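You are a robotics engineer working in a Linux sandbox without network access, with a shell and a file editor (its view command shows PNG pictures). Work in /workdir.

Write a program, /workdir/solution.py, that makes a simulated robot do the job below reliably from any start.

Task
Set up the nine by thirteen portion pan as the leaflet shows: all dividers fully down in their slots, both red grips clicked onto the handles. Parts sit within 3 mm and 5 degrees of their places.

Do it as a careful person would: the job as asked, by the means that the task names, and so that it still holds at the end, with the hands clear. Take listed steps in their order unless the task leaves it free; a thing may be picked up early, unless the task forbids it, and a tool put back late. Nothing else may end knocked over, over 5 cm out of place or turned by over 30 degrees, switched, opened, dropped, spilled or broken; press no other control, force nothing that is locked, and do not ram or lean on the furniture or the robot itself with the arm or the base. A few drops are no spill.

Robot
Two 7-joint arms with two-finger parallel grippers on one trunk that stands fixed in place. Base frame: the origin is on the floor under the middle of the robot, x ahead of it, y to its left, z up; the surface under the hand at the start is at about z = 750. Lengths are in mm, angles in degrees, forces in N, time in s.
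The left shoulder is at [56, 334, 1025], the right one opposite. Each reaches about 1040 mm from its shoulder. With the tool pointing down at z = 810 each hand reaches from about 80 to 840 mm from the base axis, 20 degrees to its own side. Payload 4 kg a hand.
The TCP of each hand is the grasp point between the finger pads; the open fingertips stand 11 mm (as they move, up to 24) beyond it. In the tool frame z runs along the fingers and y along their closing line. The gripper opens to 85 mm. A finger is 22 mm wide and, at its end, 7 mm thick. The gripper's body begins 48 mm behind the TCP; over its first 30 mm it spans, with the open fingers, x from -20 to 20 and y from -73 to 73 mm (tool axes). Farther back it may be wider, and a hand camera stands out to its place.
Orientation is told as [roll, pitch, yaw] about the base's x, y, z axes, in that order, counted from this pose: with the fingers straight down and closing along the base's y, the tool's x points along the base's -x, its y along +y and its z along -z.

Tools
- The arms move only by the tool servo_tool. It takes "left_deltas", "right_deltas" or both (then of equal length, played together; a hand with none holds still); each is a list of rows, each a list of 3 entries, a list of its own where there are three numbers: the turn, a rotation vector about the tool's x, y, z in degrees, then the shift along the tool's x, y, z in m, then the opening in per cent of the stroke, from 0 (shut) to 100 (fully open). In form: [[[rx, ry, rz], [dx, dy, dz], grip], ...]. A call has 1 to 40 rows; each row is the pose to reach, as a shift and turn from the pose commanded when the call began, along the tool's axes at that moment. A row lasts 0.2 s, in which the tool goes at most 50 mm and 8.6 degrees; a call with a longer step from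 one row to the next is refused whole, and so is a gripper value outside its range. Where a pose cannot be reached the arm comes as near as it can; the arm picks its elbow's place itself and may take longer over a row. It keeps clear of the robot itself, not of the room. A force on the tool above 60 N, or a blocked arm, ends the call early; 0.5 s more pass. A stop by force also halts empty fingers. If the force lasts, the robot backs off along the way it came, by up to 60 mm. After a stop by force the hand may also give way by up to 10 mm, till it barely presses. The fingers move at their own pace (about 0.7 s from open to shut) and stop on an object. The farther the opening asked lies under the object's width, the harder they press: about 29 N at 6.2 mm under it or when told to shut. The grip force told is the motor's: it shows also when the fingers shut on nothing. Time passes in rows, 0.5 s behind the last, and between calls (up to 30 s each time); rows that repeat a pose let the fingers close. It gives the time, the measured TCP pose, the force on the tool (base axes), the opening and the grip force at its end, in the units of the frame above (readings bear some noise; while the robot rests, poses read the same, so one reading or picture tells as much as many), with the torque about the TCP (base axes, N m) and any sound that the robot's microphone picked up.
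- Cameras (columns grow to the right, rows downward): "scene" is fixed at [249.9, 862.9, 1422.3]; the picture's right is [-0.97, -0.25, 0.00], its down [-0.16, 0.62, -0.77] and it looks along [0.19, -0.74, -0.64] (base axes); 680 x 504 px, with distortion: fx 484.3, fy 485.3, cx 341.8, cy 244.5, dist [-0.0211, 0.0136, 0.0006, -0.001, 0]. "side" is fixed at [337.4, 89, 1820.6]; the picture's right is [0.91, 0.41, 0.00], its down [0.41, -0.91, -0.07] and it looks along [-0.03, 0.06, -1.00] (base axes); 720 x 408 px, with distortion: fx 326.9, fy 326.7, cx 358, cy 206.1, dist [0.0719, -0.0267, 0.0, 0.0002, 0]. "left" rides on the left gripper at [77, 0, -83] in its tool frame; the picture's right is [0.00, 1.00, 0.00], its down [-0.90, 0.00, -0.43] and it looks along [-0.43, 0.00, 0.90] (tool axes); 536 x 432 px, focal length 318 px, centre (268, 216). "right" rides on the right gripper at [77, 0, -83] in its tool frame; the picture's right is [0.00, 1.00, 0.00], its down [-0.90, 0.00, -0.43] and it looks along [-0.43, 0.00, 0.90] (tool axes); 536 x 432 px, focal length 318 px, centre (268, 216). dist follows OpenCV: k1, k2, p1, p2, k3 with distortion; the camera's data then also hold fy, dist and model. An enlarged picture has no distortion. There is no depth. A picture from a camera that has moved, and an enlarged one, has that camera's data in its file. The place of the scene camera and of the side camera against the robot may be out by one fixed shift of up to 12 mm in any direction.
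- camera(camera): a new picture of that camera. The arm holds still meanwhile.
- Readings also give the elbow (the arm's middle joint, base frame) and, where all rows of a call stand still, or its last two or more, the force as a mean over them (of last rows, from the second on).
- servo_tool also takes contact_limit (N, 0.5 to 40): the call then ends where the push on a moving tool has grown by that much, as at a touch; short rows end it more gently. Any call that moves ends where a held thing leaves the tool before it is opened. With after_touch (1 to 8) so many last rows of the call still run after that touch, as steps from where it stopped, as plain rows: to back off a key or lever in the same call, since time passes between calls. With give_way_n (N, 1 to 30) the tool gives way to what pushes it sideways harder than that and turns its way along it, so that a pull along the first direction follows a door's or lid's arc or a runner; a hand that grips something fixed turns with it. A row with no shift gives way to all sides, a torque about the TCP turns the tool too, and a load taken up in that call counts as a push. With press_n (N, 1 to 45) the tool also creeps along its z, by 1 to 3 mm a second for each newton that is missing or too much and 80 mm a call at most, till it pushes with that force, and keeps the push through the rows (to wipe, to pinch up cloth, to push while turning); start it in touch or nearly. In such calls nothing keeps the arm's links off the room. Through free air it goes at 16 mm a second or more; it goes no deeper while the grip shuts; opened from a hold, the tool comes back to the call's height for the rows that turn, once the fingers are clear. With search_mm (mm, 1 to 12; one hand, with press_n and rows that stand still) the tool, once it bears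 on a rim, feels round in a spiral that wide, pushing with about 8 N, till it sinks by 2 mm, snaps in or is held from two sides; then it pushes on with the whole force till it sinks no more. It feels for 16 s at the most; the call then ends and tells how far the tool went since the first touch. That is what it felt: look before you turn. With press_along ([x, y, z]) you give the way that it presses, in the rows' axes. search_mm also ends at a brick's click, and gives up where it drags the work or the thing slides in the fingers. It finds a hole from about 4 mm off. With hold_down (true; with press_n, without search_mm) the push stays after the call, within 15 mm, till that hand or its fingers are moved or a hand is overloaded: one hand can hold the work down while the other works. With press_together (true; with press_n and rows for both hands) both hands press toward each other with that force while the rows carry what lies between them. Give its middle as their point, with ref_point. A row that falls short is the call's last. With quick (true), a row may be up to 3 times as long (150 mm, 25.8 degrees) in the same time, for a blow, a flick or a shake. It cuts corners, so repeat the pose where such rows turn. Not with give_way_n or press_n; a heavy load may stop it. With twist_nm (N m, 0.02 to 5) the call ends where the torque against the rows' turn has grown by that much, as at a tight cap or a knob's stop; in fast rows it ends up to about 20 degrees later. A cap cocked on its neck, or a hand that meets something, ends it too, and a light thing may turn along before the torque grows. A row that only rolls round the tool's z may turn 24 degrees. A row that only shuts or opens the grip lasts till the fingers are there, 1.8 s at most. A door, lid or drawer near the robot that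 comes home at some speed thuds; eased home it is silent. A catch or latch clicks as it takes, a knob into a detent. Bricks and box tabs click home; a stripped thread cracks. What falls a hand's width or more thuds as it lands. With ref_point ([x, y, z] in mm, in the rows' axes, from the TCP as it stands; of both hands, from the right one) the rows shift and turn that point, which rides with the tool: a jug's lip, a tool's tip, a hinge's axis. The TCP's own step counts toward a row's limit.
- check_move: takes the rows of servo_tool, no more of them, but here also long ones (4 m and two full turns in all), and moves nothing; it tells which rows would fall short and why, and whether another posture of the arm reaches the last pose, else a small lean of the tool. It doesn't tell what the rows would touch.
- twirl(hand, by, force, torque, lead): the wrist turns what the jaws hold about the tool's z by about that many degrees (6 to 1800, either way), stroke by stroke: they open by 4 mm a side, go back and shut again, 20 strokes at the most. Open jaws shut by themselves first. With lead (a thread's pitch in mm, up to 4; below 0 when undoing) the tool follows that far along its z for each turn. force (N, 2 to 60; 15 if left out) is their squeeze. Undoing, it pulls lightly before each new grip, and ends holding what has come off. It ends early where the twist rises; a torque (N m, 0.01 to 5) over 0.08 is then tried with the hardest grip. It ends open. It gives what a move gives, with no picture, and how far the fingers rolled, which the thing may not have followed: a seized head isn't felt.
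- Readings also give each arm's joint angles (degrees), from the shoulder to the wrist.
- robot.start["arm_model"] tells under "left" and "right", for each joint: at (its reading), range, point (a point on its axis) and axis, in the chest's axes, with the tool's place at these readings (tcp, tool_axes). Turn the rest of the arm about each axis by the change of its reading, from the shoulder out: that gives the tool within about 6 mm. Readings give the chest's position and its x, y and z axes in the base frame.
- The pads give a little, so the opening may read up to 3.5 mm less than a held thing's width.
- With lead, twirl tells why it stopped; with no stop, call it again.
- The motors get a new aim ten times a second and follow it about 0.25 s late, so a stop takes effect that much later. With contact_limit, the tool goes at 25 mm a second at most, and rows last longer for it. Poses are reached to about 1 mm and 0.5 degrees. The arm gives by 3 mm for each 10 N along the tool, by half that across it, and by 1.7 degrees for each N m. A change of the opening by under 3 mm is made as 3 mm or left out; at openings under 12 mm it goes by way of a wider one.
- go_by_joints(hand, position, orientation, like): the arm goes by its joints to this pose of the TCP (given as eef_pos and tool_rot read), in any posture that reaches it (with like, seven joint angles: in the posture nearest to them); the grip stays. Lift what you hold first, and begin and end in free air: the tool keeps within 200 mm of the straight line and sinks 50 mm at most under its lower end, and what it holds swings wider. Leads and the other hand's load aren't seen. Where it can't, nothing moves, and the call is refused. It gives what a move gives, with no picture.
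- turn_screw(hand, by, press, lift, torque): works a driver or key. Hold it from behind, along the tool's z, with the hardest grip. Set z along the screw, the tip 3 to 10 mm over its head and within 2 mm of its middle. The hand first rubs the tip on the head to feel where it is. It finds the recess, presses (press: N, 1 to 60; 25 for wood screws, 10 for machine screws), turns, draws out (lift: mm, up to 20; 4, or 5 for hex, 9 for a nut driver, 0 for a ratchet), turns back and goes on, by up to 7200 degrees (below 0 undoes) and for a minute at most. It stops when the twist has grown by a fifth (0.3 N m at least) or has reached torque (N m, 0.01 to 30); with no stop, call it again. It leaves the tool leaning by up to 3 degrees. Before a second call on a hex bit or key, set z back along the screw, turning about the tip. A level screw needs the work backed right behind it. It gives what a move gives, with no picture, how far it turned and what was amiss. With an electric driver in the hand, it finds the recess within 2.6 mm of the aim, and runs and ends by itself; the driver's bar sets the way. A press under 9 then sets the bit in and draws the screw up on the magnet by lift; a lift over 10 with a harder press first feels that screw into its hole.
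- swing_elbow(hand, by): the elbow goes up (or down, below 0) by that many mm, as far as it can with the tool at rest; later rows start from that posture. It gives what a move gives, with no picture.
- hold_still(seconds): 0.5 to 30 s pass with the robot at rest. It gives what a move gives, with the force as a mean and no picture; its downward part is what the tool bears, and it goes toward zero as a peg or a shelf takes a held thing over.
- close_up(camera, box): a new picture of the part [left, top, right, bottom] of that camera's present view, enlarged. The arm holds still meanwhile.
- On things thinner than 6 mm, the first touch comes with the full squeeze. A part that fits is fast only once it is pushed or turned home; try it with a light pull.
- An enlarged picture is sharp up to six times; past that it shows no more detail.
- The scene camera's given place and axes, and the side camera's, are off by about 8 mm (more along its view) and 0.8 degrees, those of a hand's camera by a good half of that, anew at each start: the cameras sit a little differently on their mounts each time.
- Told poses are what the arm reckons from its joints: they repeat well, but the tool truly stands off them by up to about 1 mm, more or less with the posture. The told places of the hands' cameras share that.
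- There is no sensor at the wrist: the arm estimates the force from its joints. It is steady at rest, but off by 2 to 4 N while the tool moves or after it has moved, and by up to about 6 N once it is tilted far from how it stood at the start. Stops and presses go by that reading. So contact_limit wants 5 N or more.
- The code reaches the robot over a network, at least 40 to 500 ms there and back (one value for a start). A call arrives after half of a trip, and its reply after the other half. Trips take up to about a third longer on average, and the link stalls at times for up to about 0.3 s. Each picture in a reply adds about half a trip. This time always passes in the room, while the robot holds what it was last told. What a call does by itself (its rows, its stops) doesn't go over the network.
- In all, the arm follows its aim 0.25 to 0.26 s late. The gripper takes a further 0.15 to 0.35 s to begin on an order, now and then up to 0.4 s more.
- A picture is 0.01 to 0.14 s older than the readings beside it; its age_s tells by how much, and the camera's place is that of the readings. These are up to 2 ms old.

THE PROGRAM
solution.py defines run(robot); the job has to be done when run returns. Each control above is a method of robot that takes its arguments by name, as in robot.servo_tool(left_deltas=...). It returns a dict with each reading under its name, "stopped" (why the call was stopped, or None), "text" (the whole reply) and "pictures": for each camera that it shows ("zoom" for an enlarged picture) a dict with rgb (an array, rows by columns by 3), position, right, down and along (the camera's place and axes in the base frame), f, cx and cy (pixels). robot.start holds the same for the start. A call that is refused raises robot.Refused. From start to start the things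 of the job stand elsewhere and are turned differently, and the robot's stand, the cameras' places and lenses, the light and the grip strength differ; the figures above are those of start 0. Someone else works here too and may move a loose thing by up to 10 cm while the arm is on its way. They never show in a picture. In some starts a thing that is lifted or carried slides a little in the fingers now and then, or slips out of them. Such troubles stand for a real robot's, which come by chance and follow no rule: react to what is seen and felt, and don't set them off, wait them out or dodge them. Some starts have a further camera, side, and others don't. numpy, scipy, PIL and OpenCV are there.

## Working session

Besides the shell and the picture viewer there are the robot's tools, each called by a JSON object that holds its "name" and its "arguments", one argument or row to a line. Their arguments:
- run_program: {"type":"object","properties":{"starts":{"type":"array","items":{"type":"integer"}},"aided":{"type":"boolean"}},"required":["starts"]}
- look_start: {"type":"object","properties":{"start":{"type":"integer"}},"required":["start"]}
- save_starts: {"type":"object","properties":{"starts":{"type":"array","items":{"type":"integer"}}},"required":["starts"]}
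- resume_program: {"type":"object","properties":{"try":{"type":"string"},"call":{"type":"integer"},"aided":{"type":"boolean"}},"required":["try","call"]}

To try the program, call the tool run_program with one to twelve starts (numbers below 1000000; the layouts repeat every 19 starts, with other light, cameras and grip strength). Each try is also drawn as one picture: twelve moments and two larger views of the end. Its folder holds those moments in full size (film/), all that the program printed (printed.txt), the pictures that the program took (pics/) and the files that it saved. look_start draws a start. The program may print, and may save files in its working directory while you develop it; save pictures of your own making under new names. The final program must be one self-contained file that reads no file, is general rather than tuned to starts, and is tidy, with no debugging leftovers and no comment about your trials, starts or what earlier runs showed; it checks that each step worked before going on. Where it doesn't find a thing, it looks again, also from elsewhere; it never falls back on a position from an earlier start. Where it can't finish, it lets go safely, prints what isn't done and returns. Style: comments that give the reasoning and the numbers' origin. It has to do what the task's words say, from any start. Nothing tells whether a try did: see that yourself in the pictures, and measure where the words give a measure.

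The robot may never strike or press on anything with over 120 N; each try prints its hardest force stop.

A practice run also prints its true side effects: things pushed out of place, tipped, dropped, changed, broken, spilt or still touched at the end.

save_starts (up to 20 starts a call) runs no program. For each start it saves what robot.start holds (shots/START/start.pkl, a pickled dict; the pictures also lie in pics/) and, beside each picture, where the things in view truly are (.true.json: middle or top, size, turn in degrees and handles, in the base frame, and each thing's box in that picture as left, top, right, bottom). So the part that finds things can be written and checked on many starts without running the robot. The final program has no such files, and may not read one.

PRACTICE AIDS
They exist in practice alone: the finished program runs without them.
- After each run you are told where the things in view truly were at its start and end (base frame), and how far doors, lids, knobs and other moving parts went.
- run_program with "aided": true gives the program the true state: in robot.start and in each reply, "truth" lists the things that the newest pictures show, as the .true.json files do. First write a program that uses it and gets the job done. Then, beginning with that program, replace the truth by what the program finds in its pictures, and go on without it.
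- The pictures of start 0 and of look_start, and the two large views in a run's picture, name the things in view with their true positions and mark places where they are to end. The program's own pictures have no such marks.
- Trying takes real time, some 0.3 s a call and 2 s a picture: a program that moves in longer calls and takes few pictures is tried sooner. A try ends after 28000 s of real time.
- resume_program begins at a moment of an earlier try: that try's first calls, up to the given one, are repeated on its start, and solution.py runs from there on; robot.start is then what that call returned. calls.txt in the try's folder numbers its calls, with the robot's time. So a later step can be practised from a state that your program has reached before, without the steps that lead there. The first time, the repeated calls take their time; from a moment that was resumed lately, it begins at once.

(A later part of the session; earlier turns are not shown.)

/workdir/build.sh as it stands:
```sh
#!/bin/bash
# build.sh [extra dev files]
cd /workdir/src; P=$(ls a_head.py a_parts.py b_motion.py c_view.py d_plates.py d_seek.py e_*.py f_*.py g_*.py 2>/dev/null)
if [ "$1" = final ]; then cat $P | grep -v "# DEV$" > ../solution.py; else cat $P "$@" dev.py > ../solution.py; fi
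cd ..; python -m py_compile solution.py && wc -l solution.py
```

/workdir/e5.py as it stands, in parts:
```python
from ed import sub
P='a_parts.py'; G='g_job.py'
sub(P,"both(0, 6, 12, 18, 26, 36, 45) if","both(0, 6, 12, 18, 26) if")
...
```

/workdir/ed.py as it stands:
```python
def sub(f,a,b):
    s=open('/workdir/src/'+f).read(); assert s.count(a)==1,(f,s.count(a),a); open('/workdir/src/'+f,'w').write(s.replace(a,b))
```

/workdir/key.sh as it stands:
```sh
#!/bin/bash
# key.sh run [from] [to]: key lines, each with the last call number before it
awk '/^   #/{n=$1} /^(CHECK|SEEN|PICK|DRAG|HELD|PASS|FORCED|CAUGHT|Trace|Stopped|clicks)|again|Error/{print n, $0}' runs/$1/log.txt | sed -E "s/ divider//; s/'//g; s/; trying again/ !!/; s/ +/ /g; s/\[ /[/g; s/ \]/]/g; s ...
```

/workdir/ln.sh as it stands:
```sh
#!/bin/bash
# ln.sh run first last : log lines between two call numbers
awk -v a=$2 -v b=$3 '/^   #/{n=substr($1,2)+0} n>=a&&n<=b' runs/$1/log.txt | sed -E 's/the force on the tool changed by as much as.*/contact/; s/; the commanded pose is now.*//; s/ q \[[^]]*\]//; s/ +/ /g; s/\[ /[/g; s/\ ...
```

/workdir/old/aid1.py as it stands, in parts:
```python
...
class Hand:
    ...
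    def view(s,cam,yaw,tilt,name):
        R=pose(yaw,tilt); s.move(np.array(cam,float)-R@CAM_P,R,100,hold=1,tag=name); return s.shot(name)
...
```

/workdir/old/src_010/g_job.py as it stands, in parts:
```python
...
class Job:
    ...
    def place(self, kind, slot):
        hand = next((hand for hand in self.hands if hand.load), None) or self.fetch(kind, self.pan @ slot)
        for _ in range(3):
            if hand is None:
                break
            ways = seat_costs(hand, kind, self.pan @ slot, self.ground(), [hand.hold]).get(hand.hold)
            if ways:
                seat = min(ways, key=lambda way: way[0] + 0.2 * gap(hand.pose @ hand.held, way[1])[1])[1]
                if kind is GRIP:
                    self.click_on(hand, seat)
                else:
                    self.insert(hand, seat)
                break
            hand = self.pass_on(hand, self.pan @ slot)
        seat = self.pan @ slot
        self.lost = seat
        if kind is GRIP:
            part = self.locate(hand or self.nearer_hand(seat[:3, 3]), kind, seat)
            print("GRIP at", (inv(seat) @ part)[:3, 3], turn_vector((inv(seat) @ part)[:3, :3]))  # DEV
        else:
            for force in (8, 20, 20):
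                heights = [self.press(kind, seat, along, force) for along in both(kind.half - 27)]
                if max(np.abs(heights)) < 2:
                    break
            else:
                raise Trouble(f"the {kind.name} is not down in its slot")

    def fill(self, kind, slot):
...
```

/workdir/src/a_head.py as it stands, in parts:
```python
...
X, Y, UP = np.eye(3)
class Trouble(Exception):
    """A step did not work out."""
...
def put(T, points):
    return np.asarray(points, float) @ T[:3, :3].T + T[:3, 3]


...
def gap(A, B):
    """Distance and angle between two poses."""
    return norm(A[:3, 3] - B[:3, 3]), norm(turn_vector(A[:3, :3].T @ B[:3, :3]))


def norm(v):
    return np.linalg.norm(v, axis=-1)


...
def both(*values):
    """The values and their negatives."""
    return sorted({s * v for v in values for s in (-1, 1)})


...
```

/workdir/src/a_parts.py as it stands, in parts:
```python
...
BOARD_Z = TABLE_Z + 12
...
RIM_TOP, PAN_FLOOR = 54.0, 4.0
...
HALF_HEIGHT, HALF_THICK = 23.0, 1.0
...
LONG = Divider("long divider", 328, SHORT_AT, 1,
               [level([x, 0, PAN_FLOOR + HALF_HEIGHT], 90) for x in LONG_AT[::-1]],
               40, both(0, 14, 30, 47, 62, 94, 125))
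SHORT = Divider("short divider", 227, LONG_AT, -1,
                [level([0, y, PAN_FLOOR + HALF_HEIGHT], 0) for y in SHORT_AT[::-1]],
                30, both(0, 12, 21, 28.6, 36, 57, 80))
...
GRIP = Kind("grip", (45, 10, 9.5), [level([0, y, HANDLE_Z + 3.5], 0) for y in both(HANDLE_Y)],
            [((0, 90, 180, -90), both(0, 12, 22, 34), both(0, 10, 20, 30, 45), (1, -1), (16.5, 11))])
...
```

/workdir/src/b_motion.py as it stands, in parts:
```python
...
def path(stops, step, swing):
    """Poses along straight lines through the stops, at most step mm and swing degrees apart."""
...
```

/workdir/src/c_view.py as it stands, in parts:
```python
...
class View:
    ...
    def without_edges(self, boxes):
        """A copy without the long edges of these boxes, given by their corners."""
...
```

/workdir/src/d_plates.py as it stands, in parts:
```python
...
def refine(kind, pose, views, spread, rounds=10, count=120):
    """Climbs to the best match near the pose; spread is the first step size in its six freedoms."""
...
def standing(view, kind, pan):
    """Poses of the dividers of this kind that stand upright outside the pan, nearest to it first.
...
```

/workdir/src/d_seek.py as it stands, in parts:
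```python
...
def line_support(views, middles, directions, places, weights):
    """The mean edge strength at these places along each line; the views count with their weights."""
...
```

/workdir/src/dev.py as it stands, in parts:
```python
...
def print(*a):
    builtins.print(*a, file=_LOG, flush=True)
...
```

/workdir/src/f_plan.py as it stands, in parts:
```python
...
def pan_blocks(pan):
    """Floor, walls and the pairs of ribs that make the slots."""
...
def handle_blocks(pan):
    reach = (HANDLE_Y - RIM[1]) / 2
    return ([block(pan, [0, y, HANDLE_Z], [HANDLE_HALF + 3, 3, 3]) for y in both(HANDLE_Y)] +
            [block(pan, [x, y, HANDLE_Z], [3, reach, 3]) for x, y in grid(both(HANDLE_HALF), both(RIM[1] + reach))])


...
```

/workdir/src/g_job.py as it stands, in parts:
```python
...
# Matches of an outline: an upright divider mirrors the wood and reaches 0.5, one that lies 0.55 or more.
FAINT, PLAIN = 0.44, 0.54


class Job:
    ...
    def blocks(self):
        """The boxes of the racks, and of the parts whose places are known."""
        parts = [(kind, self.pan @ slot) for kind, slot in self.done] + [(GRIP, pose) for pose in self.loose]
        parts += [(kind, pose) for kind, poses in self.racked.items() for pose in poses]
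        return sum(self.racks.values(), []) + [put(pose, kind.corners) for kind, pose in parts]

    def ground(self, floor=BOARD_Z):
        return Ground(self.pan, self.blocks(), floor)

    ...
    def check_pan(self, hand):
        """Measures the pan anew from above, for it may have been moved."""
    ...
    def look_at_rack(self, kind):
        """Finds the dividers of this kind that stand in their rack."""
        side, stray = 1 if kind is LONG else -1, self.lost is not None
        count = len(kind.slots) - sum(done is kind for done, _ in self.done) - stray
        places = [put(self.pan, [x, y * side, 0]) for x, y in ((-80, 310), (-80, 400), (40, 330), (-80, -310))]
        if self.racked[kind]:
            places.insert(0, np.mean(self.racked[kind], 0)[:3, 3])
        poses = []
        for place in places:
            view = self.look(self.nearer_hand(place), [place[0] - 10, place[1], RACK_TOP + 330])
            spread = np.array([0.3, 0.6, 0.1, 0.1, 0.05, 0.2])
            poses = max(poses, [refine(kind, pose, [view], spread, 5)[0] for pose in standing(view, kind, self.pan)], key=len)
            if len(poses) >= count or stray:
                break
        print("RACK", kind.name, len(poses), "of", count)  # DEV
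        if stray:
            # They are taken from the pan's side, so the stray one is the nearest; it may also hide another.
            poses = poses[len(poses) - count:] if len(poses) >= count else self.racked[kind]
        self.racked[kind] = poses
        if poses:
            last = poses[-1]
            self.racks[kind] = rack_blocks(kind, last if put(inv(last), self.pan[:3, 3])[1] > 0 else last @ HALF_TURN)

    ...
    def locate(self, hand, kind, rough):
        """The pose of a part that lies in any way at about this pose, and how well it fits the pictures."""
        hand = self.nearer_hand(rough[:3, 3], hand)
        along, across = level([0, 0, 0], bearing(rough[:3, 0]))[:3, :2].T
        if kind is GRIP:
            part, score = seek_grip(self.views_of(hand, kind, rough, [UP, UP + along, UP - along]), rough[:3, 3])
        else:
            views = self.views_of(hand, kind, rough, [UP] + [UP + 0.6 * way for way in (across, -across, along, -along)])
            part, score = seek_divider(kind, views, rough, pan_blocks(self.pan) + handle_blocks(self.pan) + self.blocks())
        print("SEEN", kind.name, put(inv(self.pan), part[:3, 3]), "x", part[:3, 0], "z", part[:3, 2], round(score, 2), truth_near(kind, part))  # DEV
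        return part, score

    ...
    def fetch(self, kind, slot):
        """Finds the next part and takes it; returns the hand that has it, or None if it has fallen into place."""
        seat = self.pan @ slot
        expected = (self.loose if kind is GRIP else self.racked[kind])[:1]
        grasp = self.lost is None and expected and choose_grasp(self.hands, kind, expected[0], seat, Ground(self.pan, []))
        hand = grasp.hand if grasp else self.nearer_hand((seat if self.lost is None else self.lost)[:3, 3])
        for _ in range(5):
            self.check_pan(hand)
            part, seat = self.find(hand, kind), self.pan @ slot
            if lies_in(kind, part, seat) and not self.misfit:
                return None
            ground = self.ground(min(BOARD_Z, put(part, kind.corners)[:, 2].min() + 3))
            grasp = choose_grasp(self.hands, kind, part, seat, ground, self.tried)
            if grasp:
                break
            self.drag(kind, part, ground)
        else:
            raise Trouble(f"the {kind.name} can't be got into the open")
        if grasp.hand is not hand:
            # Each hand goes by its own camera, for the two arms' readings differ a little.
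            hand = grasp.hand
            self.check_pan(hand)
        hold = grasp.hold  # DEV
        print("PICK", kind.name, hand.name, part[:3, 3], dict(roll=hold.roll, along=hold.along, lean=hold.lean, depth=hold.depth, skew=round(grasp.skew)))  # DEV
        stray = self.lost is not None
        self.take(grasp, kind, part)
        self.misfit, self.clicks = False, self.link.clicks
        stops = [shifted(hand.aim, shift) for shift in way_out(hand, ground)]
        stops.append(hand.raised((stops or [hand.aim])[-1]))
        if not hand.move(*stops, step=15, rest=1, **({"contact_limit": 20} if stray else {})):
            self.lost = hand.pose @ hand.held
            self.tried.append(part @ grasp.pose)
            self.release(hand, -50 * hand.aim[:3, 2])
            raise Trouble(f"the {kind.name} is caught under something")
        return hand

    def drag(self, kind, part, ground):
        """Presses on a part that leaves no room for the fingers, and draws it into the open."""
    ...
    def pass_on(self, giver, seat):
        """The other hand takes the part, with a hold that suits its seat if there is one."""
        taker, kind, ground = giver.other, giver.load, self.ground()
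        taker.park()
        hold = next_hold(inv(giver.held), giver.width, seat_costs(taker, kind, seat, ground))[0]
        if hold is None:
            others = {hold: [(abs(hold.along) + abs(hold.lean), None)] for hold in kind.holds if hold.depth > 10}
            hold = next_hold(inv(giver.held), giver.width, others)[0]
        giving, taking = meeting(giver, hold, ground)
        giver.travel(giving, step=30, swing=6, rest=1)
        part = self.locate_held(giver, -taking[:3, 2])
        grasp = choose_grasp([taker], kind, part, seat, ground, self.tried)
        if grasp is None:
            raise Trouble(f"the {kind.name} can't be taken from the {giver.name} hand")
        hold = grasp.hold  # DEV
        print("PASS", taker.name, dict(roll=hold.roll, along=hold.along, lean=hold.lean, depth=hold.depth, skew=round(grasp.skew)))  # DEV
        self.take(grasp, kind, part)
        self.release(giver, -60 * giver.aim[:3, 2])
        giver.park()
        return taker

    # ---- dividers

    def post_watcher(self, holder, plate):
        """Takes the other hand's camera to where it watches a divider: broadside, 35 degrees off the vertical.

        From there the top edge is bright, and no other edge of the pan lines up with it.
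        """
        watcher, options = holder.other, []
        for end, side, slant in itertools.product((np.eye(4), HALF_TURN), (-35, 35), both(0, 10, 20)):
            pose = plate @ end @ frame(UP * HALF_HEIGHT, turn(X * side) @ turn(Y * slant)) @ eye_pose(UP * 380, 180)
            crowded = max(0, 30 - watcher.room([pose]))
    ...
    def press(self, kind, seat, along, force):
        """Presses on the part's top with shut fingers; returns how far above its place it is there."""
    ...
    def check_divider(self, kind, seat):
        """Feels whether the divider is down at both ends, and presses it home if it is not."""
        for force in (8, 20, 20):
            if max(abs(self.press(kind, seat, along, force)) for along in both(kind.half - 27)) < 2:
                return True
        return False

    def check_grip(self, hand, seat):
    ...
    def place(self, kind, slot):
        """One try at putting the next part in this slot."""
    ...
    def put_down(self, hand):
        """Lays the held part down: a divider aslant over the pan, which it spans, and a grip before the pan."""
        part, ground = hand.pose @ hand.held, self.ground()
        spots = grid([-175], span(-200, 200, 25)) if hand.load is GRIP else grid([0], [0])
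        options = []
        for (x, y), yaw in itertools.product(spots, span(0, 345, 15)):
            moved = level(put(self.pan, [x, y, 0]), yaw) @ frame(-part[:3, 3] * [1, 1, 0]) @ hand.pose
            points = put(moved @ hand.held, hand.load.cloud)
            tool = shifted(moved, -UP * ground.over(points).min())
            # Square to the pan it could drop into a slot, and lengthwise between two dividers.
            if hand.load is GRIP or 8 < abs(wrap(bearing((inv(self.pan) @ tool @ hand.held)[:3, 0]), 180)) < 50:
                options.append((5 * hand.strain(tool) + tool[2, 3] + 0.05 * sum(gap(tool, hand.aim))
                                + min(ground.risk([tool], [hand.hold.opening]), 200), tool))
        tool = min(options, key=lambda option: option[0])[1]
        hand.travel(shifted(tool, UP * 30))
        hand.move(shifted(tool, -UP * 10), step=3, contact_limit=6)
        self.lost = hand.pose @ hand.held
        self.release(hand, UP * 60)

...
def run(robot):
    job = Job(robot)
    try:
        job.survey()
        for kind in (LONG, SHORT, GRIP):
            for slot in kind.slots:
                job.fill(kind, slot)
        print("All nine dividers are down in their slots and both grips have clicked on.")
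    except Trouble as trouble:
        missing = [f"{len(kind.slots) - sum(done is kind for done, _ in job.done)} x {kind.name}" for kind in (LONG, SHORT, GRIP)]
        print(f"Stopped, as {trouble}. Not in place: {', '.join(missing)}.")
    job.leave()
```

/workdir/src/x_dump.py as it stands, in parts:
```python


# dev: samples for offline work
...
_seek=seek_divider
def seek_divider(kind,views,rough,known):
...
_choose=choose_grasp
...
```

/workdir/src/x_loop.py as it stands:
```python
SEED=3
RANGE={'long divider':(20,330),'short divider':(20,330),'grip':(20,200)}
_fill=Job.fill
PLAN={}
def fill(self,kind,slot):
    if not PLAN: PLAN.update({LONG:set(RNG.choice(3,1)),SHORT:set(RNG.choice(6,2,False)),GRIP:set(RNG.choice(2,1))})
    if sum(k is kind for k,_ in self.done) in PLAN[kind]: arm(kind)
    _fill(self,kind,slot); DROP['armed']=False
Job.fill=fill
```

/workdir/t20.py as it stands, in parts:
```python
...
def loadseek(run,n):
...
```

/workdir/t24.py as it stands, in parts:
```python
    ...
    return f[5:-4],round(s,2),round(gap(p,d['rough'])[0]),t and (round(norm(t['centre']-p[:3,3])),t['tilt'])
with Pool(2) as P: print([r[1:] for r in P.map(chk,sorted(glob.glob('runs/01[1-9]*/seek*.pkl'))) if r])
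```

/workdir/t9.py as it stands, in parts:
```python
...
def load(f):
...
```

{"name": "run_program", "arguments": {
  "starts": [114,118,113,119,120],
  "aided": true
}}

```text
start 114: the program ran to its end; ended at 1284 s after 553 calls; force stops 0; side effects: none; picture: runs/018_start114/film.png
truly, at the start (base frame, mm): portion pan middle [448.0, 162.0, 789.0], turned -89.0 degrees; long divider middle [392.0, 494.0, 793.0], turned 1.0 degrees; long divider middle [393.0, 454.0, 793.0], turned 1.0 degrees; long divider middle [394.0, 414.0, 793.0], turned 1.0 degrees; short divider middle [345.0, -90.0, 793.0], turned 1.0 degrees; short divider middle [345.0, -120.0, 793.0], turned 1.0 degrees; short divider middle [346.0, -150.0, 793.0], turned 1.0 degrees; short divider middle [346.0, -180.0, 793.0], turned 1.0 degrees; short divider middle [347.0, -210.0, 793.0], turned 1.0 degrees; short divider middle [347.0, -240.0, 793.0], turned 1.0 degrees; silicone grip middle [260.0, 293.0, 771.0], turned -131.0 degrees; silicone grip middle [250.0, 74.0, 771.0], turned -130.0 degrees; beech pastry board middle [399.0, 139.0, 756.0], turned -89.0 degrees; long divider holder middle [393.0, 454.0, 773.0], turned -89.0 degrees; short divider holder middle [346.0, -165.0, 773.0], turned -89.0 degrees; pan leaflet middle [741.0, 198.0, 883.0], turned -99.0 degrees
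truly, at the end (base frame, mm): portion pan middle [449.0, 163.0, 789.0], turned -89.0 degrees; long divider middle [392.0, 162.0, 789.0], turned -89.0 degrees; long divider middle [449.0, 163.0, 789.0], turned -89.0 degrees; long divider middle [506.0, 164.0, 789.0], turned -89.0 degrees; short divider middle [447.0, 280.0, 789.0], turned 1.0 degrees; short divider middle [448.0, 234.0, 789.0], turned 1.0 degrees; short divider middle [448.0, 186.0, 789.0], turned 1.0 degrees; short divider middle [449.0, 139.0, 789.0], turned 1.0 degrees; short divider middle [450.0, 92.0, 789.0], turned 1.0 degrees; short divider middle [451.0, 45.0, 789.0], turned 1.0 degrees; silicone grip middle [446.0, 363.0, 812.0], turned -89.0 degrees; silicone grip middle [452.0, -37.0, 812.0], turned -89.0 degrees; plastic measure middle [460.0, -584.0, 753.0], turned 178.0 degrees; long divider holder middle [393.0, 454.0, 773.0], turned -89.0 degrees; plastic measure middle [640.0, -561.0, 752.0], turned 10.0 degrees; plastic measure middle [620.0, -692.0, 753.0], turned -5.0 degrees
a long divider slipped out of the left hand; trying again
a short divider slipped out of the right hand; trying again
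a short divider slipped out of the right hand; trying again
a grip slipped out of the left hand; trying again
the left hand did not get to [279.  59. 843.]; trying again
All nine dividers are down in their slots and both grips have clicked on.

start 118: the program ran to its end; ended at 1272 s after 586 calls; force stops 0; side effects: none; picture: runs/018_start118/film.png
truly, at the start (base frame, mm): portion pan middle [599.0, -41.0, 789.0], turned -90.0 degrees; long divider middle [549.0, 292.0, 793.0], turned 0.0 degrees; long divider middle [549.0, 252.0, 793.0], turned 0.0 degrees; long divider middle [549.0, 212.0, 793.0], turned 0.0 degrees; short divider middle [491.0, -291.0, 793.0], turned 0.0 degrees; short divider middle [491.0, -321.0, 793.0], turned 0.0 degrees; short divider middle [491.0, -351.0, 793.0], turned 0.0 degrees; short divider middle [491.0, -381.0, 793.0], turned 0.0 degrees; short divider middle [491.0, -411.0, 793.0], turned 0.0 degrees; short divider middle [491.0, -441.0, 793.0], turned 0.0 degrees; silicone grip middle [397.0, 99.0, 771.0], turned -16.0 degrees; silicone grip middle [448.0, -135.0, 771.0], turned 13.0 degrees; long divider holder middle [549.0, 252.0, 773.0], turned -90.0 degrees; beech pastry board middle [549.0, -63.0, 756.0], turned -90.0 degrees; short divider holder middle [491.0, -366.0, 773.0], turned -90.0 degrees; pan leaflet middle [862.0, -93.0, 883.0], turned -90.0 degrees
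truly, at the end (base frame, mm): portion pan middle [600.0, -42.0, 789.0], turned -90.0 degrees; long divider middle [543.0, -42.0, 789.0], turned -90.0 degrees; long divider middle [600.0, -42.0, 789.0], turned -90.0 degrees; long divider middle [657.0, -42.0, 789.0], turned -90.0 degrees; short divider middle [600.0, 76.0, 789.0], turned 0.0 degrees; short divider middle [600.0, 29.0, 789.0], turned 0.0 degrees; short divider middle [601.0, -19.0, 789.0], turned 0.0 degrees; short divider middle [600.0, -65.0, 789.0], turned 0.0 degrees; short divider middle [600.0, -113.0, 789.0], turned 0.0 degrees; short divider middle [601.0, -160.0, 789.0], turned 0.0 degrees; silicone grip middle [600.0, 158.0, 812.0], turned -90.0 degrees; silicone grip middle [600.0, -242.0, 812.0], turned 90.0 degrees; short divider holder middle [491.0, -370.0, 773.0], turned -90.0 degrees; plastic measure middle [610.0, -734.0, 753.0], turned 178.0 degrees
a long divider slipped out of the left hand; trying again
a short divider slipped out of the right hand; trying again
a short divider slipped out of the right hand; trying again
a grip slipped out of the right hand; trying again
the grip is no longer where it was; trying again
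All nine dividers are down in their slots and both grips have clicked on.

start 113: the program ran to its end; ended at 1710 s after 660 calls; force stops 0; side effects: none; picture: runs/018_start113/film.png
truly, at the start (base frame, mm): portion pan middle [507.0, 190.0, 789.0], turned -90.0 degrees; long divider middle [457.0, 523.0, 793.0], turned 0.0 degrees; long divider middle [457.0, 483.0, 793.0], turned 0.0 degrees; long divider middle [457.0, 443.0, 793.0], turned 0.0 degrees; short divider middle [399.0, -60.0, 793.0], turned 0.0 degrees; short divider middle [399.0, -90.0, 793.0], turned 0.0 degrees; short divider middle [399.0, -120.0, 793.0], turned 0.0 degrees; short divider middle [399.0, -150.0, 793.0], turned 0.0 degrees; short divider middle [399.0, -180.0, 793.0], turned 0.0 degrees; short divider middle [399.0, -210.0, 793.0], turned 0.0 degrees; silicone grip middle [306.0, 273.0, 771.0], turned 127.0 degrees; silicone grip middle [314.0, 134.0, 771.0], turned -29.0 degrees; beech pastry board middle [457.0, 168.0, 756.0], turned -90.0 degrees; long divider holder middle [457.0, 483.0, 773.0], turned -90.0 degrees; short divider holder middle [399.0, -135.0, 773.0], turned -90.0 degrees; pan leaflet middle [770.0, 132.0, 883.0], turned -92.0 degrees
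truly, at the end (base frame, mm): portion pan middle [508.0, 190.0, 789.0], turned -90.0 degrees; long divider middle [451.0, 190.0, 789.0], turned -90.0 degrees; long divider middle [508.0, 190.0, 789.0], turned -90.0 degrees; long divider middle [565.0, 190.0, 789.0], turned -90.0 degrees; short divider middle [508.0, 308.0, 789.0], turned 0.0 degrees; short divider middle [508.0, 260.0, 789.0], turned 0.0 degrees; short divider middle [507.0, 214.0, 789.0], turned 0.0 degrees; short divider middle [508.0, 167.0, 789.0], turned 0.0 degrees; short divider middle [508.0, 120.0, 789.0], turned 0.0 degrees; short divider middle [508.0, 73.0, 789.0], turned 0.0 degrees; silicone grip middle [507.0, 390.0, 812.0], turned 90.0 degrees; silicone grip middle [508.0, -10.0, 812.0], turned -90.0 degrees; long divider holder middle [457.0, 484.0, 773.0], turned -90.0 degrees; plastic measure middle [510.0, -534.0, 753.0], turned 178.0 degrees; plastic measure middle [670.0, -642.0, 753.0], turned -5.0 degrees; plastic measure middle [690.0, -510.0, 752.0], turned 10.0 degrees
a long divider slipped out of the left hand; trying again
a short divider slipped out of the left hand; trying again
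a short divider slipped out of the right hand; trying again
a short divider slipped out of the right hand; trying again
a grip slipped out of the left hand; trying again
All nine dividers are down in their slots and both grips have clicked on.

start 119: the program ran to its end; ended at 1409 s after 585 calls; force stops 0; side effects: none; picture: runs/018_start119/film.png
truly, at the start (base frame, mm): portion pan middle [498.0, 202.0, 789.0], turned -89.0 degrees; long divider middle [444.0, 535.0, 793.0], turned 1.0 degrees; long divider middle [445.0, 495.0, 793.0], turned 1.0 degrees; long divider middle [445.0, 455.0, 793.0], turned 1.0 degrees; short divider middle [394.0, -49.0, 793.0], turned 1.0 degrees; short divider middle [394.0, -79.0, 793.0], turned 1.0 degrees; short divider middle [394.0, -109.0, 793.0], turned 1.0 degrees; short divider middle [395.0, -139.0, 793.0], turned 1.0 degrees; short divider middle [395.0, -169.0, 793.0], turned 1.0 degrees; short divider middle [396.0, -199.0, 793.0], turned 1.0 degrees; silicone grip middle [317.0, 246.0, 771.0], turned -44.0 degrees; silicone grip middle [302.0, 56.0, 771.0], turned -176.0 degrees; short divider holder middle [395.0, -124.0, 773.0], turned -89.0 degrees; long divider holder middle [445.0, 495.0, 773.0], turned -89.0 degrees; beech pastry board middle [449.0, 180.0, 756.0], turned -89.0 degrees; pan leaflet middle [773.0, 181.0, 883.0], turned -97.0 degrees
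truly, at the end (base frame, mm): portion pan middle [499.0, 202.0, 789.0], turned -89.0 degrees; long divider middle [442.0, 201.0, 789.0], turned -89.0 degrees; long divider middle [499.0, 202.0, 789.0], turned -89.0 degrees; long divider middle [556.0, 203.0, 789.0], turned -89.0 degrees; short divider middle [498.0, 320.0, 789.0], turned 1.0 degrees; short divider middle [497.0, 273.0, 789.0], turned 1.0 degrees; short divider middle [499.0, 226.0, 789.0], turned 1.0 degrees; short divider middle [499.0, 179.0, 789.0], turned -179.0 degrees; short divider middle [500.0, 131.0, 789.0], turned 1.0 degrees; short divider middle [501.0, 84.0, 789.0], turned 1.0 degrees; silicone grip middle [496.0, 402.0, 812.0], turned -89.0 degrees; silicone grip middle [501.0, 2.0, 812.0], turned -89.0 degrees; long divider holder middle [444.0, 487.0, 773.0], turned -90.0 degrees; plastic measure middle [510.0, -534.0, 753.0], turned 178.0 degrees; plastic measure middle [670.0, -642.0, 753.0], turned -5.0 degrees; plastic measure middle [690.0, -511.0, 752.0], turned 10.0 degrees
a long divider slipped out of the left hand; trying again
a long divider slipped out of the left hand; trying again
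a short divider slipped out of the right hand; trying again
a short divider slipped out of the right hand; trying again
a grip slipped out of the left hand; trying again
All nine dividers are down in their slots and both grips have clicked on.

start 120: the program ran to its end; ended at 1431 s after 628 calls; force stops 0; side effects: none; picture: runs/018_start120/film.png
truly, at the start (base frame, mm): portion pan middle [595.0, 34.0, 789.0], turned -90.0 degrees; long divider middle [547.0, 368.0, 793.0], turned 0.0 degrees; long divider middle [547.0, 328.0, 793.0], turned 0.0 degrees; long divider middle [547.0, 288.0, 793.0], turned 0.0 degrees; short divider middle [486.0, -215.0, 793.0], turned 0.0 degrees; short divider middle [485.0, -245.0, 793.0], turned 0.0 degrees; short divider middle [485.0, -275.0, 793.0], turned 0.0 degrees; short divider middle [485.0, -305.0, 793.0], turned 0.0 degrees; short divider middle [485.0, -335.0, 793.0], turned 0.0 degrees; short divider middle [485.0, -365.0, 793.0], turned 0.0 degrees; silicone grip middle [386.0, 135.0, 771.0], turned 17.0 degrees; silicone grip middle [418.0, -19.0, 771.0], turned -59.0 degrees; short divider holder middle [485.0, -290.0, 773.0], turned -90.0 degrees; beech pastry board middle [545.0, 13.0, 756.0], turned -90.0 degrees; long divider holder middle [547.0, 328.0, 773.0], turned -90.0 degrees
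truly, at the end (base frame, mm): portion pan middle [595.0, 44.0, 789.0], turned -91.0 degrees; long divider middle [538.0, 45.0, 789.0], turned -91.0 degrees; long divider middle [595.0, 45.0, 789.0], turned -91.0 degrees; long divider middle [652.0, 43.0, 789.0], turned -91.0 degrees; short divider middle [597.0, 162.0, 789.0], turned -1.0 degrees; short divider middle [597.0, 115.0, 789.0], turned -1.0 degrees; short divider middle [485.0, -275.0, 793.0], turned 0.0 degrees; short divider middle [485.0, -305.0, 793.0], turned 0.0 degrees; short divider middle [485.0, -335.0, 793.0], turned 0.0 degrees; short divider middle [485.0, -365.0, 793.0], turned 0.0 degrees; silicone grip middle [386.0, 135.0, 771.0], turned 17.0 degrees; silicone grip middle [418.0, -19.0, 771.0], turned -59.0 degrees; plastic measure middle [610.0, -684.0, 753.0], turned 178.0 degrees; long divider holder middle [547.0, 329.0, 773.0], turned -91.0 degrees; short divider holder middle [485.0, -290.0, 773.0], turned -90.0 degrees
g divider slipped out of the left hand; trying again
a short divider slipped out of the right hand; trying again
the short divider is not home in its place; trying again
the fingers met something on their way to the short divider; trying again
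the fingers met something on their way to the short divider; trying again
the fingers met something on their way to the short divider; trying again
the fingers met something on their way to the short divider; trying again
the fingers met something on their way to the short divider; trying again
the short divider is not home in its place; trying again
the short divider is not where it was in the fingers; trying again
a short divider slipped out of the left hand; trying again
a short divider slipped out of the right hand; trying again
Stopped, as the short divider is not home in its place. Not in place: 0 x long divider, 5 x short divider, 2 x grip.
```

```bash
cd /workdir && ./key.sh 018_start120 | cut -c1-120; awk '/^   #/{n=$1} /^PRESS/{printf "%s %s %s %s; ", n, substr($2,1,1), $3, $4} /^pan moved/{if ($0 !~ /\[ ?-?0\.[0-9]? +-?0\.[0-9]? ?\]/) printf "\n%s %s\n", n, $0}' runs/018_start120/log.txt
```

```text
#116 FORCED DROP row 0 of 17
#117 a long slipped out of the left hand !!
#136 SEEN long [-56.8 288.8 22.3] x [-1. 0.2 0.] z [-0.2 -1. 0.] 0.85 err [1 1 -1] tilt 90
#136 PICK long left [540.7 324.5 784.3] {roll 0 along 125 lean 0 depth 15 skew 30}
#215 FORCED DROP row 3 of 14
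#216 a short slipped out of the right hand !!
#235 SEEN short [-93.5 -182.5 48.8] x [0.9 0.3 0.3] z [-0.4 0.8 0.4] 0.66 err [1 2 -1] tilt 66
#235 PICK short right [502. -147.4 810.8] {roll 0 along -36 lean 5 depth 25 skew 15}
#282 the short is not home in its place !!
#299 SEEN short [1.6 94.2 45.2] x [-1. 0. -0.] z [-0. -1. 0.1] 0.65 err [2 -22 18] tilt 0
#302 PICK short right [597.7 129.8 807.2] {roll 0 along 28.6 lean 0 depth 25 skew 30}
#307 the fingers met something on their way to the short !!
#324 SEEN short [1. 94.9 44.5] x [1. -0. 0.] z [0. 1. -0.] 0.64 err [1 -22 18] tilt 0
#328 PICK short right [597.3 130.3 806.5] {roll 180 along 28.6 lean 0 depth 25 skew -30}
#333 the fingers met something on their way to the short !!
#349 SEEN short [2.6 94.7 44.5] x [1. -0. 0.] z [-0. -1. 0.] 0.64 err [3 -22 18] tilt 0
#349 PICK short left [599. 130.3 806.5] {roll 0 along -28.6 lean 0 depth 25 skew -45}
#354 the fingers met something on their way to the short !!
#371 SEEN short [0.7 94.4 44.7] x [1. -0. 0.] z [-0. -1. -0.] 0.66 err [1 -21 18] tilt 0
#375 PICK short right [597.1 130.5 806.7] {roll 0 along -21 lean 5 depth 15 skew -30}
#380 the fingers met something on their way to the short !!
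#397 SEEN short [1.7 94.6 44.9] x [-1. 0. -0.] z [-0. -1. 0.] 0.63 err [1 -22 18] tilt 0
#402 PICK short right [598.1 130.9 806.9] {roll 0 along 28.6 lean 0 depth 25 skew 30}
#407 the fingers met something on their way to the short !!
#424 SEEN short [2.7 94.6 45.] x [1. -0. 0.] z [-0. -1. 0.] 0.64 err [2 -22 18] tilt 0
#424 PICK short left [599.1 130.8 807.] {roll 0 along -21 lean 10 depth 15 skew -45}
#468 the short is not home in its place !!
#485 SEEN short [12.7 58.5 47.1] x [1. -0. -0.] z [0. -0. 1.] 0.51 err [13 1 -3] tilt 0
#485 PICK short left [608.7 103.7 809.1] {roll 0 along 21 lean 0 depth 25 skew 0}
#497 the short is not where it was in the fingers !!
#503 a short slipped out of the left hand !!
#521 SEEN short [-90.1 193.1 0.6] x [-1. -0. 0.] z [0. -1. 0.] 0.79 err [1 1 0] tilt 90
#521 DRAG left [0. -28. 0.3] 0 [-56. -0.1 0.]
#546 SEEN short [-142.5 191.4 1.] x [-1. -0. 0.] z [0. -1. 0.] 0.8 err [0 1 0] tilt 90
#549 PICK short right [456.4 239.8 763.] {roll 90 along 18 lean 35 depth 2 skew 0}
#559 a short slipped out of the right hand !!
#578 SEEN short [-103.4 66. 53.9] x [-1. -0.3 0.] z [0.3 -1. -0.] 0.86 err [1 1 -1] tilt 91
#582 PICK short right [492.7 113.5 815.9] {roll 0 along 80 lean 5 depth 25 skew 30}
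#626 Stopped as the short is not home in its place. Not in place 0 x long divider 5 x short divider 2 x grip.
#67 l -137.0 -0.2; #71 l 137.0 -0.2; #101 l -137.0 -0.6; #105 l 137.0 -0.1; #162 l -137.0 -0.1; #166 l 137.0 -0.1; #196 r -86.5 -1.4; #201 l 86.5 -0.1; #261 r -86.5 -1.5; #265 r 86.5 -2.1; #269 r -86.5 -1.9; #273 r 86.5 -2.3; #277 r -86.5 -1.8; #281 r 86.5 -2.4; #447 l -86.5 22.2; #450 l 86.5 21.3; #454 l -86.5 21.8; #458 l 86.5 14.2; #462 l -86.5 21.5; #467 l 86.5 14.5; 
#471 pan moved [-0.8  9.3] -0.61
#605 r -86.5 -1.4; #609 r 86.5 -2.1; #613 r -86.5 -1.9; #617 r 86.5 -2.1; #621 r -86.5 -1.9; #625 r 86.5 -2.3; 
```

```bash
cd /workdir && for r in runs/01[4578]*; do awk -v r=${r#*start} '/^PRESS/{h=substr($2,1,1); if($4<6 && ($3>50||$3<-50)){n[h]++; if(!(h in lo)||$4<lo[h])lo[h]=$4; if(!(h in hi)||$4>hi[h])hi[h]=$4}} END{printf "%s l %s..%s r %s..%s | ", r, lo["l"],hi["l"],lo["r"],hi["r"]}' $r/log.txt; done; echo; cat > t25.py <<'E'
from t20 import *
out=[]
for f in sorted(glob.glob('runs/01[1-9]*/seek*.pkl')):
    run,n=f.split('/')[1],int(f[-8:-4]); pf=f'runs/{run}/plan{n:04d}.pkl'
    if not os.path.exists(pf): continue
    d=loadseek(run,n); p=pickle.load(open(pf,'rb')); seat=p['seat']; kind=d['kind']
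    if gap(seat,d['rough'])[0]>150: continue
    V=[v.without_edges(d['known']) for v in d['views']]
    q,s=refine(kind,seat,V,np.array([.3,.6,.6,.1,.05,.2]),5)
    top=put(q,UP*HALF_HEIGHT)
    ls=line_support(V,top[None],q[None,:3,0],np.linspace(-.9,.9,31)*kind.half,np.ones(len(V))).mean()
    there=min(norm(t['centre']-seat[:3,3]) for t in d['truth'] if t['name']==kind.name)<4
    out.append((bool(there),round(float(s),2),round(float(ls),2)))
print(sorted(out))
E
OMP_NUM_THREADS=1 python t25.py
```

```text
100 l -0.2..0.2 r -1.0..-0.3 | 101 l -0.7..0.0 r -0.7..0.0 | 102 l -0.3..0.1 r 0.0..0.6 | 103 l -0.4..-0.1 r -1.5..-0.7 | 104 l -1.1..1.8 r 0.0..0.5 | 105 l -0.5..-0.1 r -0.7..-0.1 | 106 l -0.1..0.2 r -1.0..-0.1 | 107 l -0.4..0.0 r -1.2..-0.4 | 108 l -0.8..0.0 r -0.3..0.9 | 109 l -0.8..-0.3 r -1.3..-0.8 | 110 l -0.7..-0.4 r -0.8..1.5 | 111 l -0.6..-0.2 r -0.6..0.5 | 112 l -0.8..-0.1 r -1.0..-0.4 | 113 l -0.4..-0.2 r .. | 113 l -0.7..-0.3 r .. | 114 l .. r .. | 115 l -0.5..3.4 r -0.3..0.0 | 116 l -0.4..-0.1 r -0.8..-0.1 | 117 l -0.6..-0.2 r -0.6..-0.1 | 118 l -1.4..-0.5 r -0.8..-0.3 | 113 l -0.5..-0.1 r -0.9..-0.2 | 114 l -0.5..0.0 r -0.1..0.3 | 118 l -1.3..-0.7 r -1.0..-0.2 | 119 l -0.6..-0.2 r -0.7..0.0 | 120 l -0.6..-0.1 r -2.4..-1.4 | 
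[(False, 0.08, 0.04), (False, 0.09, 0.07), (False, 0.09, 0.11), (False, 0.09, 0.12), (False, 0.12, 0.1), (False, 0.12, 0.18), (False, 0.13, 0.05), (False, 0.13, 0.06), (False, 0.13, 0.16), (False, 0.14, 0.14), (False, 0.15, 0.05), (False, 0.15, 0.09), (False, 0.15, 0.1), (False, 0.15, 0.13), (False, 0.15, 0.14), (False, 0.15, 0.14), (False, 0.15, 0.14), (False, 0.15, 0.14), (False, 0.15, 0.14), (False, 0.15, 0.15), (False, 0.15, 0.15), (False, 0.15, 0.15), (False, 0.15, 0.15), (False, 0.26, 0.38), (True, 0.49, 0.49), (True, 0.49, 0.64), (True, 0.49, 0.67), (True, 0.49, 0.69), (True, 0.49, 0.73), (True, 0.5, 0.57)]
```

```bash
cd /workdir && for r in runs/018*; do b=$(basename $r); ./key.sh $b | grep -A2 -E "PICK.*depth 2 |DRAG" | cut -c1-100 | sed "s/^/${b#*start} /"; done | grep -v -- "--" | head -40; ./ln.sh 018_start120 553 559 120; grep -B6 "did not get" runs/018_start114/log.txt | cut -c1-150; grep -B4 "no longer" runs/018_start118/log.txt | cut -c1-150
```

```text
113 #248 DRAG right [0.1 24.4 -13.8] 0 [-40. 33.2 0.]
113 #275 SEEN short [-101.1 -219.6 5.8] x [1. 0. -0.] z [-0. 1. -0.2] 0.75 err [1 0 0] tilt 102
113 #275 DRAG right [-0. -27.3 -6.4] 0 [-33.8 28.2 0.]
113 #301 SEEN short [-127.1 -197.5 1.4] x [-1. -0. -0.] z [-0. 1. 0.] 0.73 err [1 -1 0] tilt 90
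113 #301 DRAG right [17. 28. 0.4] 0 [-1.4 7.9 0.]
113 #328 SEEN short [-128.5 -190.6 0.9] x [-1. 0. -0.] z [0. 1. 0.] 0.73 err [1 -1 0] tilt 90
113 #328 PICK short right [380.5 -1.6 762.9] {roll -90 along 12 lean 35 depth 2 skew 0}
113 #335 a short slipped out of the right hand !!
113 #357 SEEN short [-166.7 -191. 0.5] x [1. -0. 0.] z [0. 1. 0.] 0.82 err [1 -1 0] tilt 90
113 #360 PICK short right [340.8 -0.8 762.5] {roll 90 along -12 lean 35 depth 2 skew 0}
113 #378 HELD [0.6 1.7 -2.5] [0.2 -0.4 0.9] 0.69 err [0 0 -2] tilt 45
113 #378 PASS left {roll 0 along 36 lean 0 depth 25 skew 0}
118 #379 DRAG right [-34. -28. 0.2] 0 [-82.8 14.3 0.]
118 #405 SEEN short [-142.6 -194.9 0.9] x [-1. -0. 0.] z [-0. 1. -0.] 0.79 err [-2 1 0] tilt 90
118 #407 PICK short left [456.2 -235. 762.9] {roll -90 along 12 lean 35 depth 2 skew 0}
118 #426 HELD [0.2 -2. -0.2] [0.8 0.2 8.3] 0.65 err [-1 2 0] tilt 15
118 #426 PASS right {roll 0 along -36 lean 0 depth 25 skew 0}
120 #521 DRAG left [0. -28. 0.3] 0 [-56. -0.1 0.]
120 #546 SEEN short [-142.5 191.4 1.] x [-1. -0. 0.] z [0. -1. 0.] 0.8 err [0 1 0] tilt 90
120 #549 PICK short right [456.4 239.8 763.] {roll 90 along 18 lean 35 depth 2 skew 0}
120 #559 a short slipped out of the right hand !!
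120 #578 SEEN short [-103.4 66. 53.9] x [-1. -0.3 0.] z [0.3 -1. -0.] 0.86 err [1 1 -1] tilt 91
 #553 1249s r [422.3 238.6 799.4] [0 34 -180] F [0 2 0] w 56.4 
 #554 1252s r [434. 239.1 783.2] [0 34 -180] F [-2 0 4] w 56.4 cl7 
 #555 1254s r [436.3 241. 782.7] [0 35 -180] F [-5 0 9] w 58.5 {'press_n': 10} 
 #556 1256s r [436.4 241.6 784.8] [0 35 -179] F [-5 0 9] w 46.0 {'press_n': 10} 
 #557 1262s r [413.5 240.2 859.8] [1 35 -179] F [0 2 -2] w 46.0 cl20 
 #558 check r ['every row is in reach']
 #559 1265s r [470.3 135. 892. ] [64 20 -126] F [2 2 0] w 35.6 ['stopped in row 11 (right hand): the held thing left the
a short divider slipped out of the right hand; trying again
   #482 1090s l se [173.1  64.3 903.9] [ 36 -26 -63] F [ 1 -1  1] w 84.8 q [ 78  27 -43 136  62  69  66]  
   #483 close_up left [135, 48, 371, 238] 
rolls [(-0.0, 0.84, 0.3), (1.0, 0.83, 1.51), (0.0, 0.79, -0.21), (-1.0, 0.67, 0.08), (-0.0, 0.84, 0.3), (1.0, 0.83, 1.51), (0.0, 0.79, -0.21), (-1.0, 
SEEN grip [-160.9 -107.7    8.6] x [ 0.8 -0.6  0. ] z [-0. -0.  1.] 0.83 err [0 0 0] tilt 0
PICK grip left [289.4  53.2 770.6] {'roll': 0, 'along': -12, 'lean': 0, 'depth': 16.5, 'skew': 0}
   #484 1098s l se [179.   63.4 937.7] [ 29 -29 -46] F [ 1 -2 -1] w 34.0 q [138  16  40 131  38  51  92]  
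the left hand did not get to [279.  59. 843.]; trying again
PICK grip left [396.4  99.7 770.6] {'roll': 0, 'along': 0, 'lean': 0, 'depth': 16.5, 'skew': 0}
   #554 1200s l se [395.8  99.6 842.6] [   0    0 -106] F [-2 -1  0] w 34.0 q [ 67  35  48 113 -36  48 -73]  
   #555 close_up left [123, 93, 410, 324] 
last look [0. 0. 0.] 0
the grip is no longer where it was; trying again
```

```bash
cd /workdir && ./ln.sh 018_start113 331 336 130; python txt2.py 018_start113 335 | cut -c1-330; grep -E "^   #(47[5-9]|48[0-7]) " runs/018_start114/log.txt | cut -c1-130;  python txt2.py 018_start114 484 | cut -c1-330
```

```text
 #331 875s r [355.8 -0.8 798.4] [-1 35 179] F [-2 -1 1] w 56.4 
 #332 878s r [366. -0.4 784.8] [-1 35 179] F [-2 -1 2] w 56.4 cl7 ["stopped in row 11 (right hand): contact
 #333 880s r [366.2 -1.3 784.3] [0 35 179] F [-4 -2 7] w 57.1 {'press_n': 10} 
 #334 882s r [366.1 -3.3 786.3] [0 35 179] F [-3 -4 6] w 45.9 {'press_n': 10} 
 #335 886s r [326.3 -0.9 805.4] [-1 35 180] F [-2 -1 -2] w 34.6 cl20 ['stopped in row 6 (right hand): the held thing left the tool
a short divider slipped out of the right hand; trying again
 #336 887s r [326.3 -1. 805.5] [-1 35 179] F [-2 -1 -2] w 56.4 
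335 servo_tool {'right_deltas': ([[0.0017, 0.0, -0.0025], [-0.0092, 0.0003, -0.0101], [-0.0201, 0.0005, -0.0178]], 11), 'contact_limit': 20}
  keys ['stopped', 'text', 'time_s', 'chest position', 'chest axes', 'stopped in row 6 (right hand)', 'truth', 'pictures'] stopped in row 6 (right hand): the held thing left the tool; the commanded pose is now the measured one
   ['time_s: 886.1', "right joints allow a turn about the tool's z of: [30.0, -330.0]", 'chest position: [-0.1, -0.2, 1024.8]', 'chest axes: [[1.0, 0.0, 0.0], [0.0, 1.0, 0.0], [0.0, 0.0, 1.0]]', 'stopped in row 6 (right hand): the held thing left the tool; the commanded pose is now the measured one']
   #475 1069s l se [ 275.9  161.3 1081.2] [   0   16 -180] F [0 0 1] w 84.8 q [ 10 -15 -30 112   3  69 -40]  
   #476 camera left  
   #477 1074s l se [ 418.5  600.3 1059.8] [   0    0 -180] F [-1 -1 -2] w 84.8 q [-19  20  27  81  -9  81  46]  
   #478 1079s l se [343.    1.8 931.8] [ -7 -26 151] F [-1 -1 -1] w 84.8 q [ 47  43  -2  71   0  93 -18]  
   #479 close_up left [150, 52, 383, 239] 
   #480 1083s l se [291.9 108.5 941.6] [ 0 16 90] F [ 2 -1  0] w 84.8 q [ 16   5 -16 126 -18  42  70]  
   #481 close_up left [158, 67, 379, 245] 
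   #482 1090s l se [173.1  64.3 903.9] [ 36 -26 -63] F [ 1 -1  1] w 84.8 q [ 78  27 -43 136  62  69  66]  
   #483 close_up left [135, 48, 371, 238] 
   #484 1098s l se [179.   63.4 937.7] [ 29 -29 -46] F [ 1 -2 -1] w 34.0 q [138  16  40 131  38  51  92]  
   #485 1107s l se [ 342.4  429.8 1022.3] [  0   0 171] F [ 1 -2  0] w 34.0 q [ 83 -27  76 112  27  76  -6]  
   #486 1109s l se [ 419.4  600.  1060.5] [  0   0 180] F [-1 -1  1] w 34.0 q [ 97 -39  98  82  38  92   4]  
   #487 1115s l go [ 420.  600. 1060.] [  0   0 180] F [ 0 -1  0] w 34.0 q [-32  19   7  80  -2  80  39]  
484 servo_tool {'left_deltas': ([[-0.015, 0.0177, -0.0249], [-0.016, 0.019, -0.0233], [-0.0169, 0.0203, -0.0217]], 40)}
  keys ['stopped', 'text', 'time_s', 'chest position', 'chest axes', 'truth', 'pictures'] None
   ['time_s: 1098.2', "left hand out of reach, approached as far as the arm can: row 5 (row 5: the arm would meet the robot's body; short by 3.0 mm and 7.0 degrees)", "left joints allow a turn about the tool's z of: [0.0, -100.0]", 'chest position: [0.1, -0.0, 1024.5]', 'chest axes: [[1.0, 0.0, 0.0], [0.0, 1.0, 0.0], [0.0, 0.0, 
```

```bash
cd /workdir && cat > e6.py <<'E'
from ed import sub
G='g_job.py'
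sub(G,'''            if max(abs(self.press(kind, seat, along, force)) for along in both(kind.half - 27)) < 2:
                return True
        return False
''','''            heights = [self.press(kind, seat, along, force) for along in both(kind.half - 27)]
            # Pressing, the fingers read up to 2.5 mm low; over an empty slot they sink by 6 mm or more.
            if max(heights) < 2:
                return min(heights) > -4.5
        return False
''')
sub(G,'''            part, score = seek_divider(kind, views, rough, pan_blocks(self.pan) + handle_blocks(self.pan) + self.blocks())
''','''            known = pan_blocks(self.pan) + handle_blocks(self.pan) + self.blocks()
            # One that stands in its slot is tried first: its top edge and its neighbour's look like one that lies.
            part, score = refine(kind, self.pan @ kind.slots[self.count(kind)],
                                 [view.without_edges(known) for view in views], UPRIGHT_SPREAD, 5)
            part, score = (part, 1.0) if score > FAINT - 0.06 else seek_divider(kind, views, rough, known)
''')
sub(G,'''FAINT, PLAIN = 0.44, 0.54
''','''FAINT, PLAIN = 0.44, 0.54
UPRIGHT_SPREAD = np.array([0.3, 0.6, 0.1, 0.1, 0.05, 0.2])  # steps for fitting a divider that stands in slots
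''')
sub(G,'''            spread = np.array([0.3, 0.6, 0.1, 0.1, 0.05, 0.2])
            poses = max(poses, [refine(kind, pose, [view], spread, 5)[0] for pose in standing(view, kind, self.pan)], key=len)
''','''            found = [refine(kind, pose, [view], UPRIGHT_SPREAD, 5)[0] for pose in standing(view, kind, self.pan)]
            poses = max(poses, found, key=len)
''')
sub(G,'''        count = len(kind.slots) - sum(done is kind for done, _ in self.done) - stray
''','''        count = len(kind.slots) - self.count(kind) - stray
''')
sub(G,'''    def ground(self, floor=BOARD_Z):''','''    def count(self, kind):
        """How many parts of this kind are in place."""
        return sum(done is kind for done, _ in self.done)

    def ground(self, floor=BOARD_Z):''')
sub(G,'''        missing = [f"{len(kind.slots) - sum(done is kind for done, _ in job.done)} x {kind.name}" for kind in (LONG, SHORT, GRIP)]''',
'''        missing = [f"{len(kind.slots) - job.count(kind)} x {kind.name}" for kind in (LONG, SHORT, GRIP)]''')
sub(G,"180)) < 50:","180)) < 40:")
sub(G,'''        for _ in range(5):
            self.check_pan(hand)
            part, seat''','''        for _ in range(7):
            self.check_pan(hand)
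            part, seat''')
sub(G,'''            if grasp:
                break
            self.drag(kind, part, ground)
        else:
            raise Trouble(f"the {kind.name} can't be got into the open")
        if grasp.hand is not hand:
            # Each hand goes by its own camera, for the two arms' readings differ a little.
            hand = grasp.hand
            self.check_pan(hand)
        hold = grasp.hold  # DEV
''','''            if grasp is None:
                self.drag(kind, part, ground)
                continue
            if grasp.hand is not hand:
                # Each hand goes by its own camera, for the two arms' readings differ a little.
                hand = grasp.hand
                self.check_pan(hand)
            self.pick_up(grasp, kind, part, ground)
            if not (grasp.hold.shallow and part[2, 3] < BOARD_Z + RIM_TOP / 2):
                return hand
            # The tips' corners may lose it if it is turned; on the pan the fingers can reach round it.
            self.put_down(hand)
        raise Trouble(f"the {kind.name} can't be got into the open")

    def pick_up(self, grasp, kind, part, ground):
        """Takes the part and lifts it clear; a stray one gently, as it may be caught."""
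        hand = grasp.hand
        hold = grasp.hold  # DEV
''')
sub(G,'''            raise Trouble(f"the {kind.name} is caught under something")
        return hand
''','''            raise Trouble(f"the {kind.name} is caught under something")
''')
E
python e6.py && sed -i 's/^SEED=3/SEED=4/' src/x_loop.py && ./build.sh x_dump.py x_force.py x_loop.py
```

```text
2184 solution.py
```

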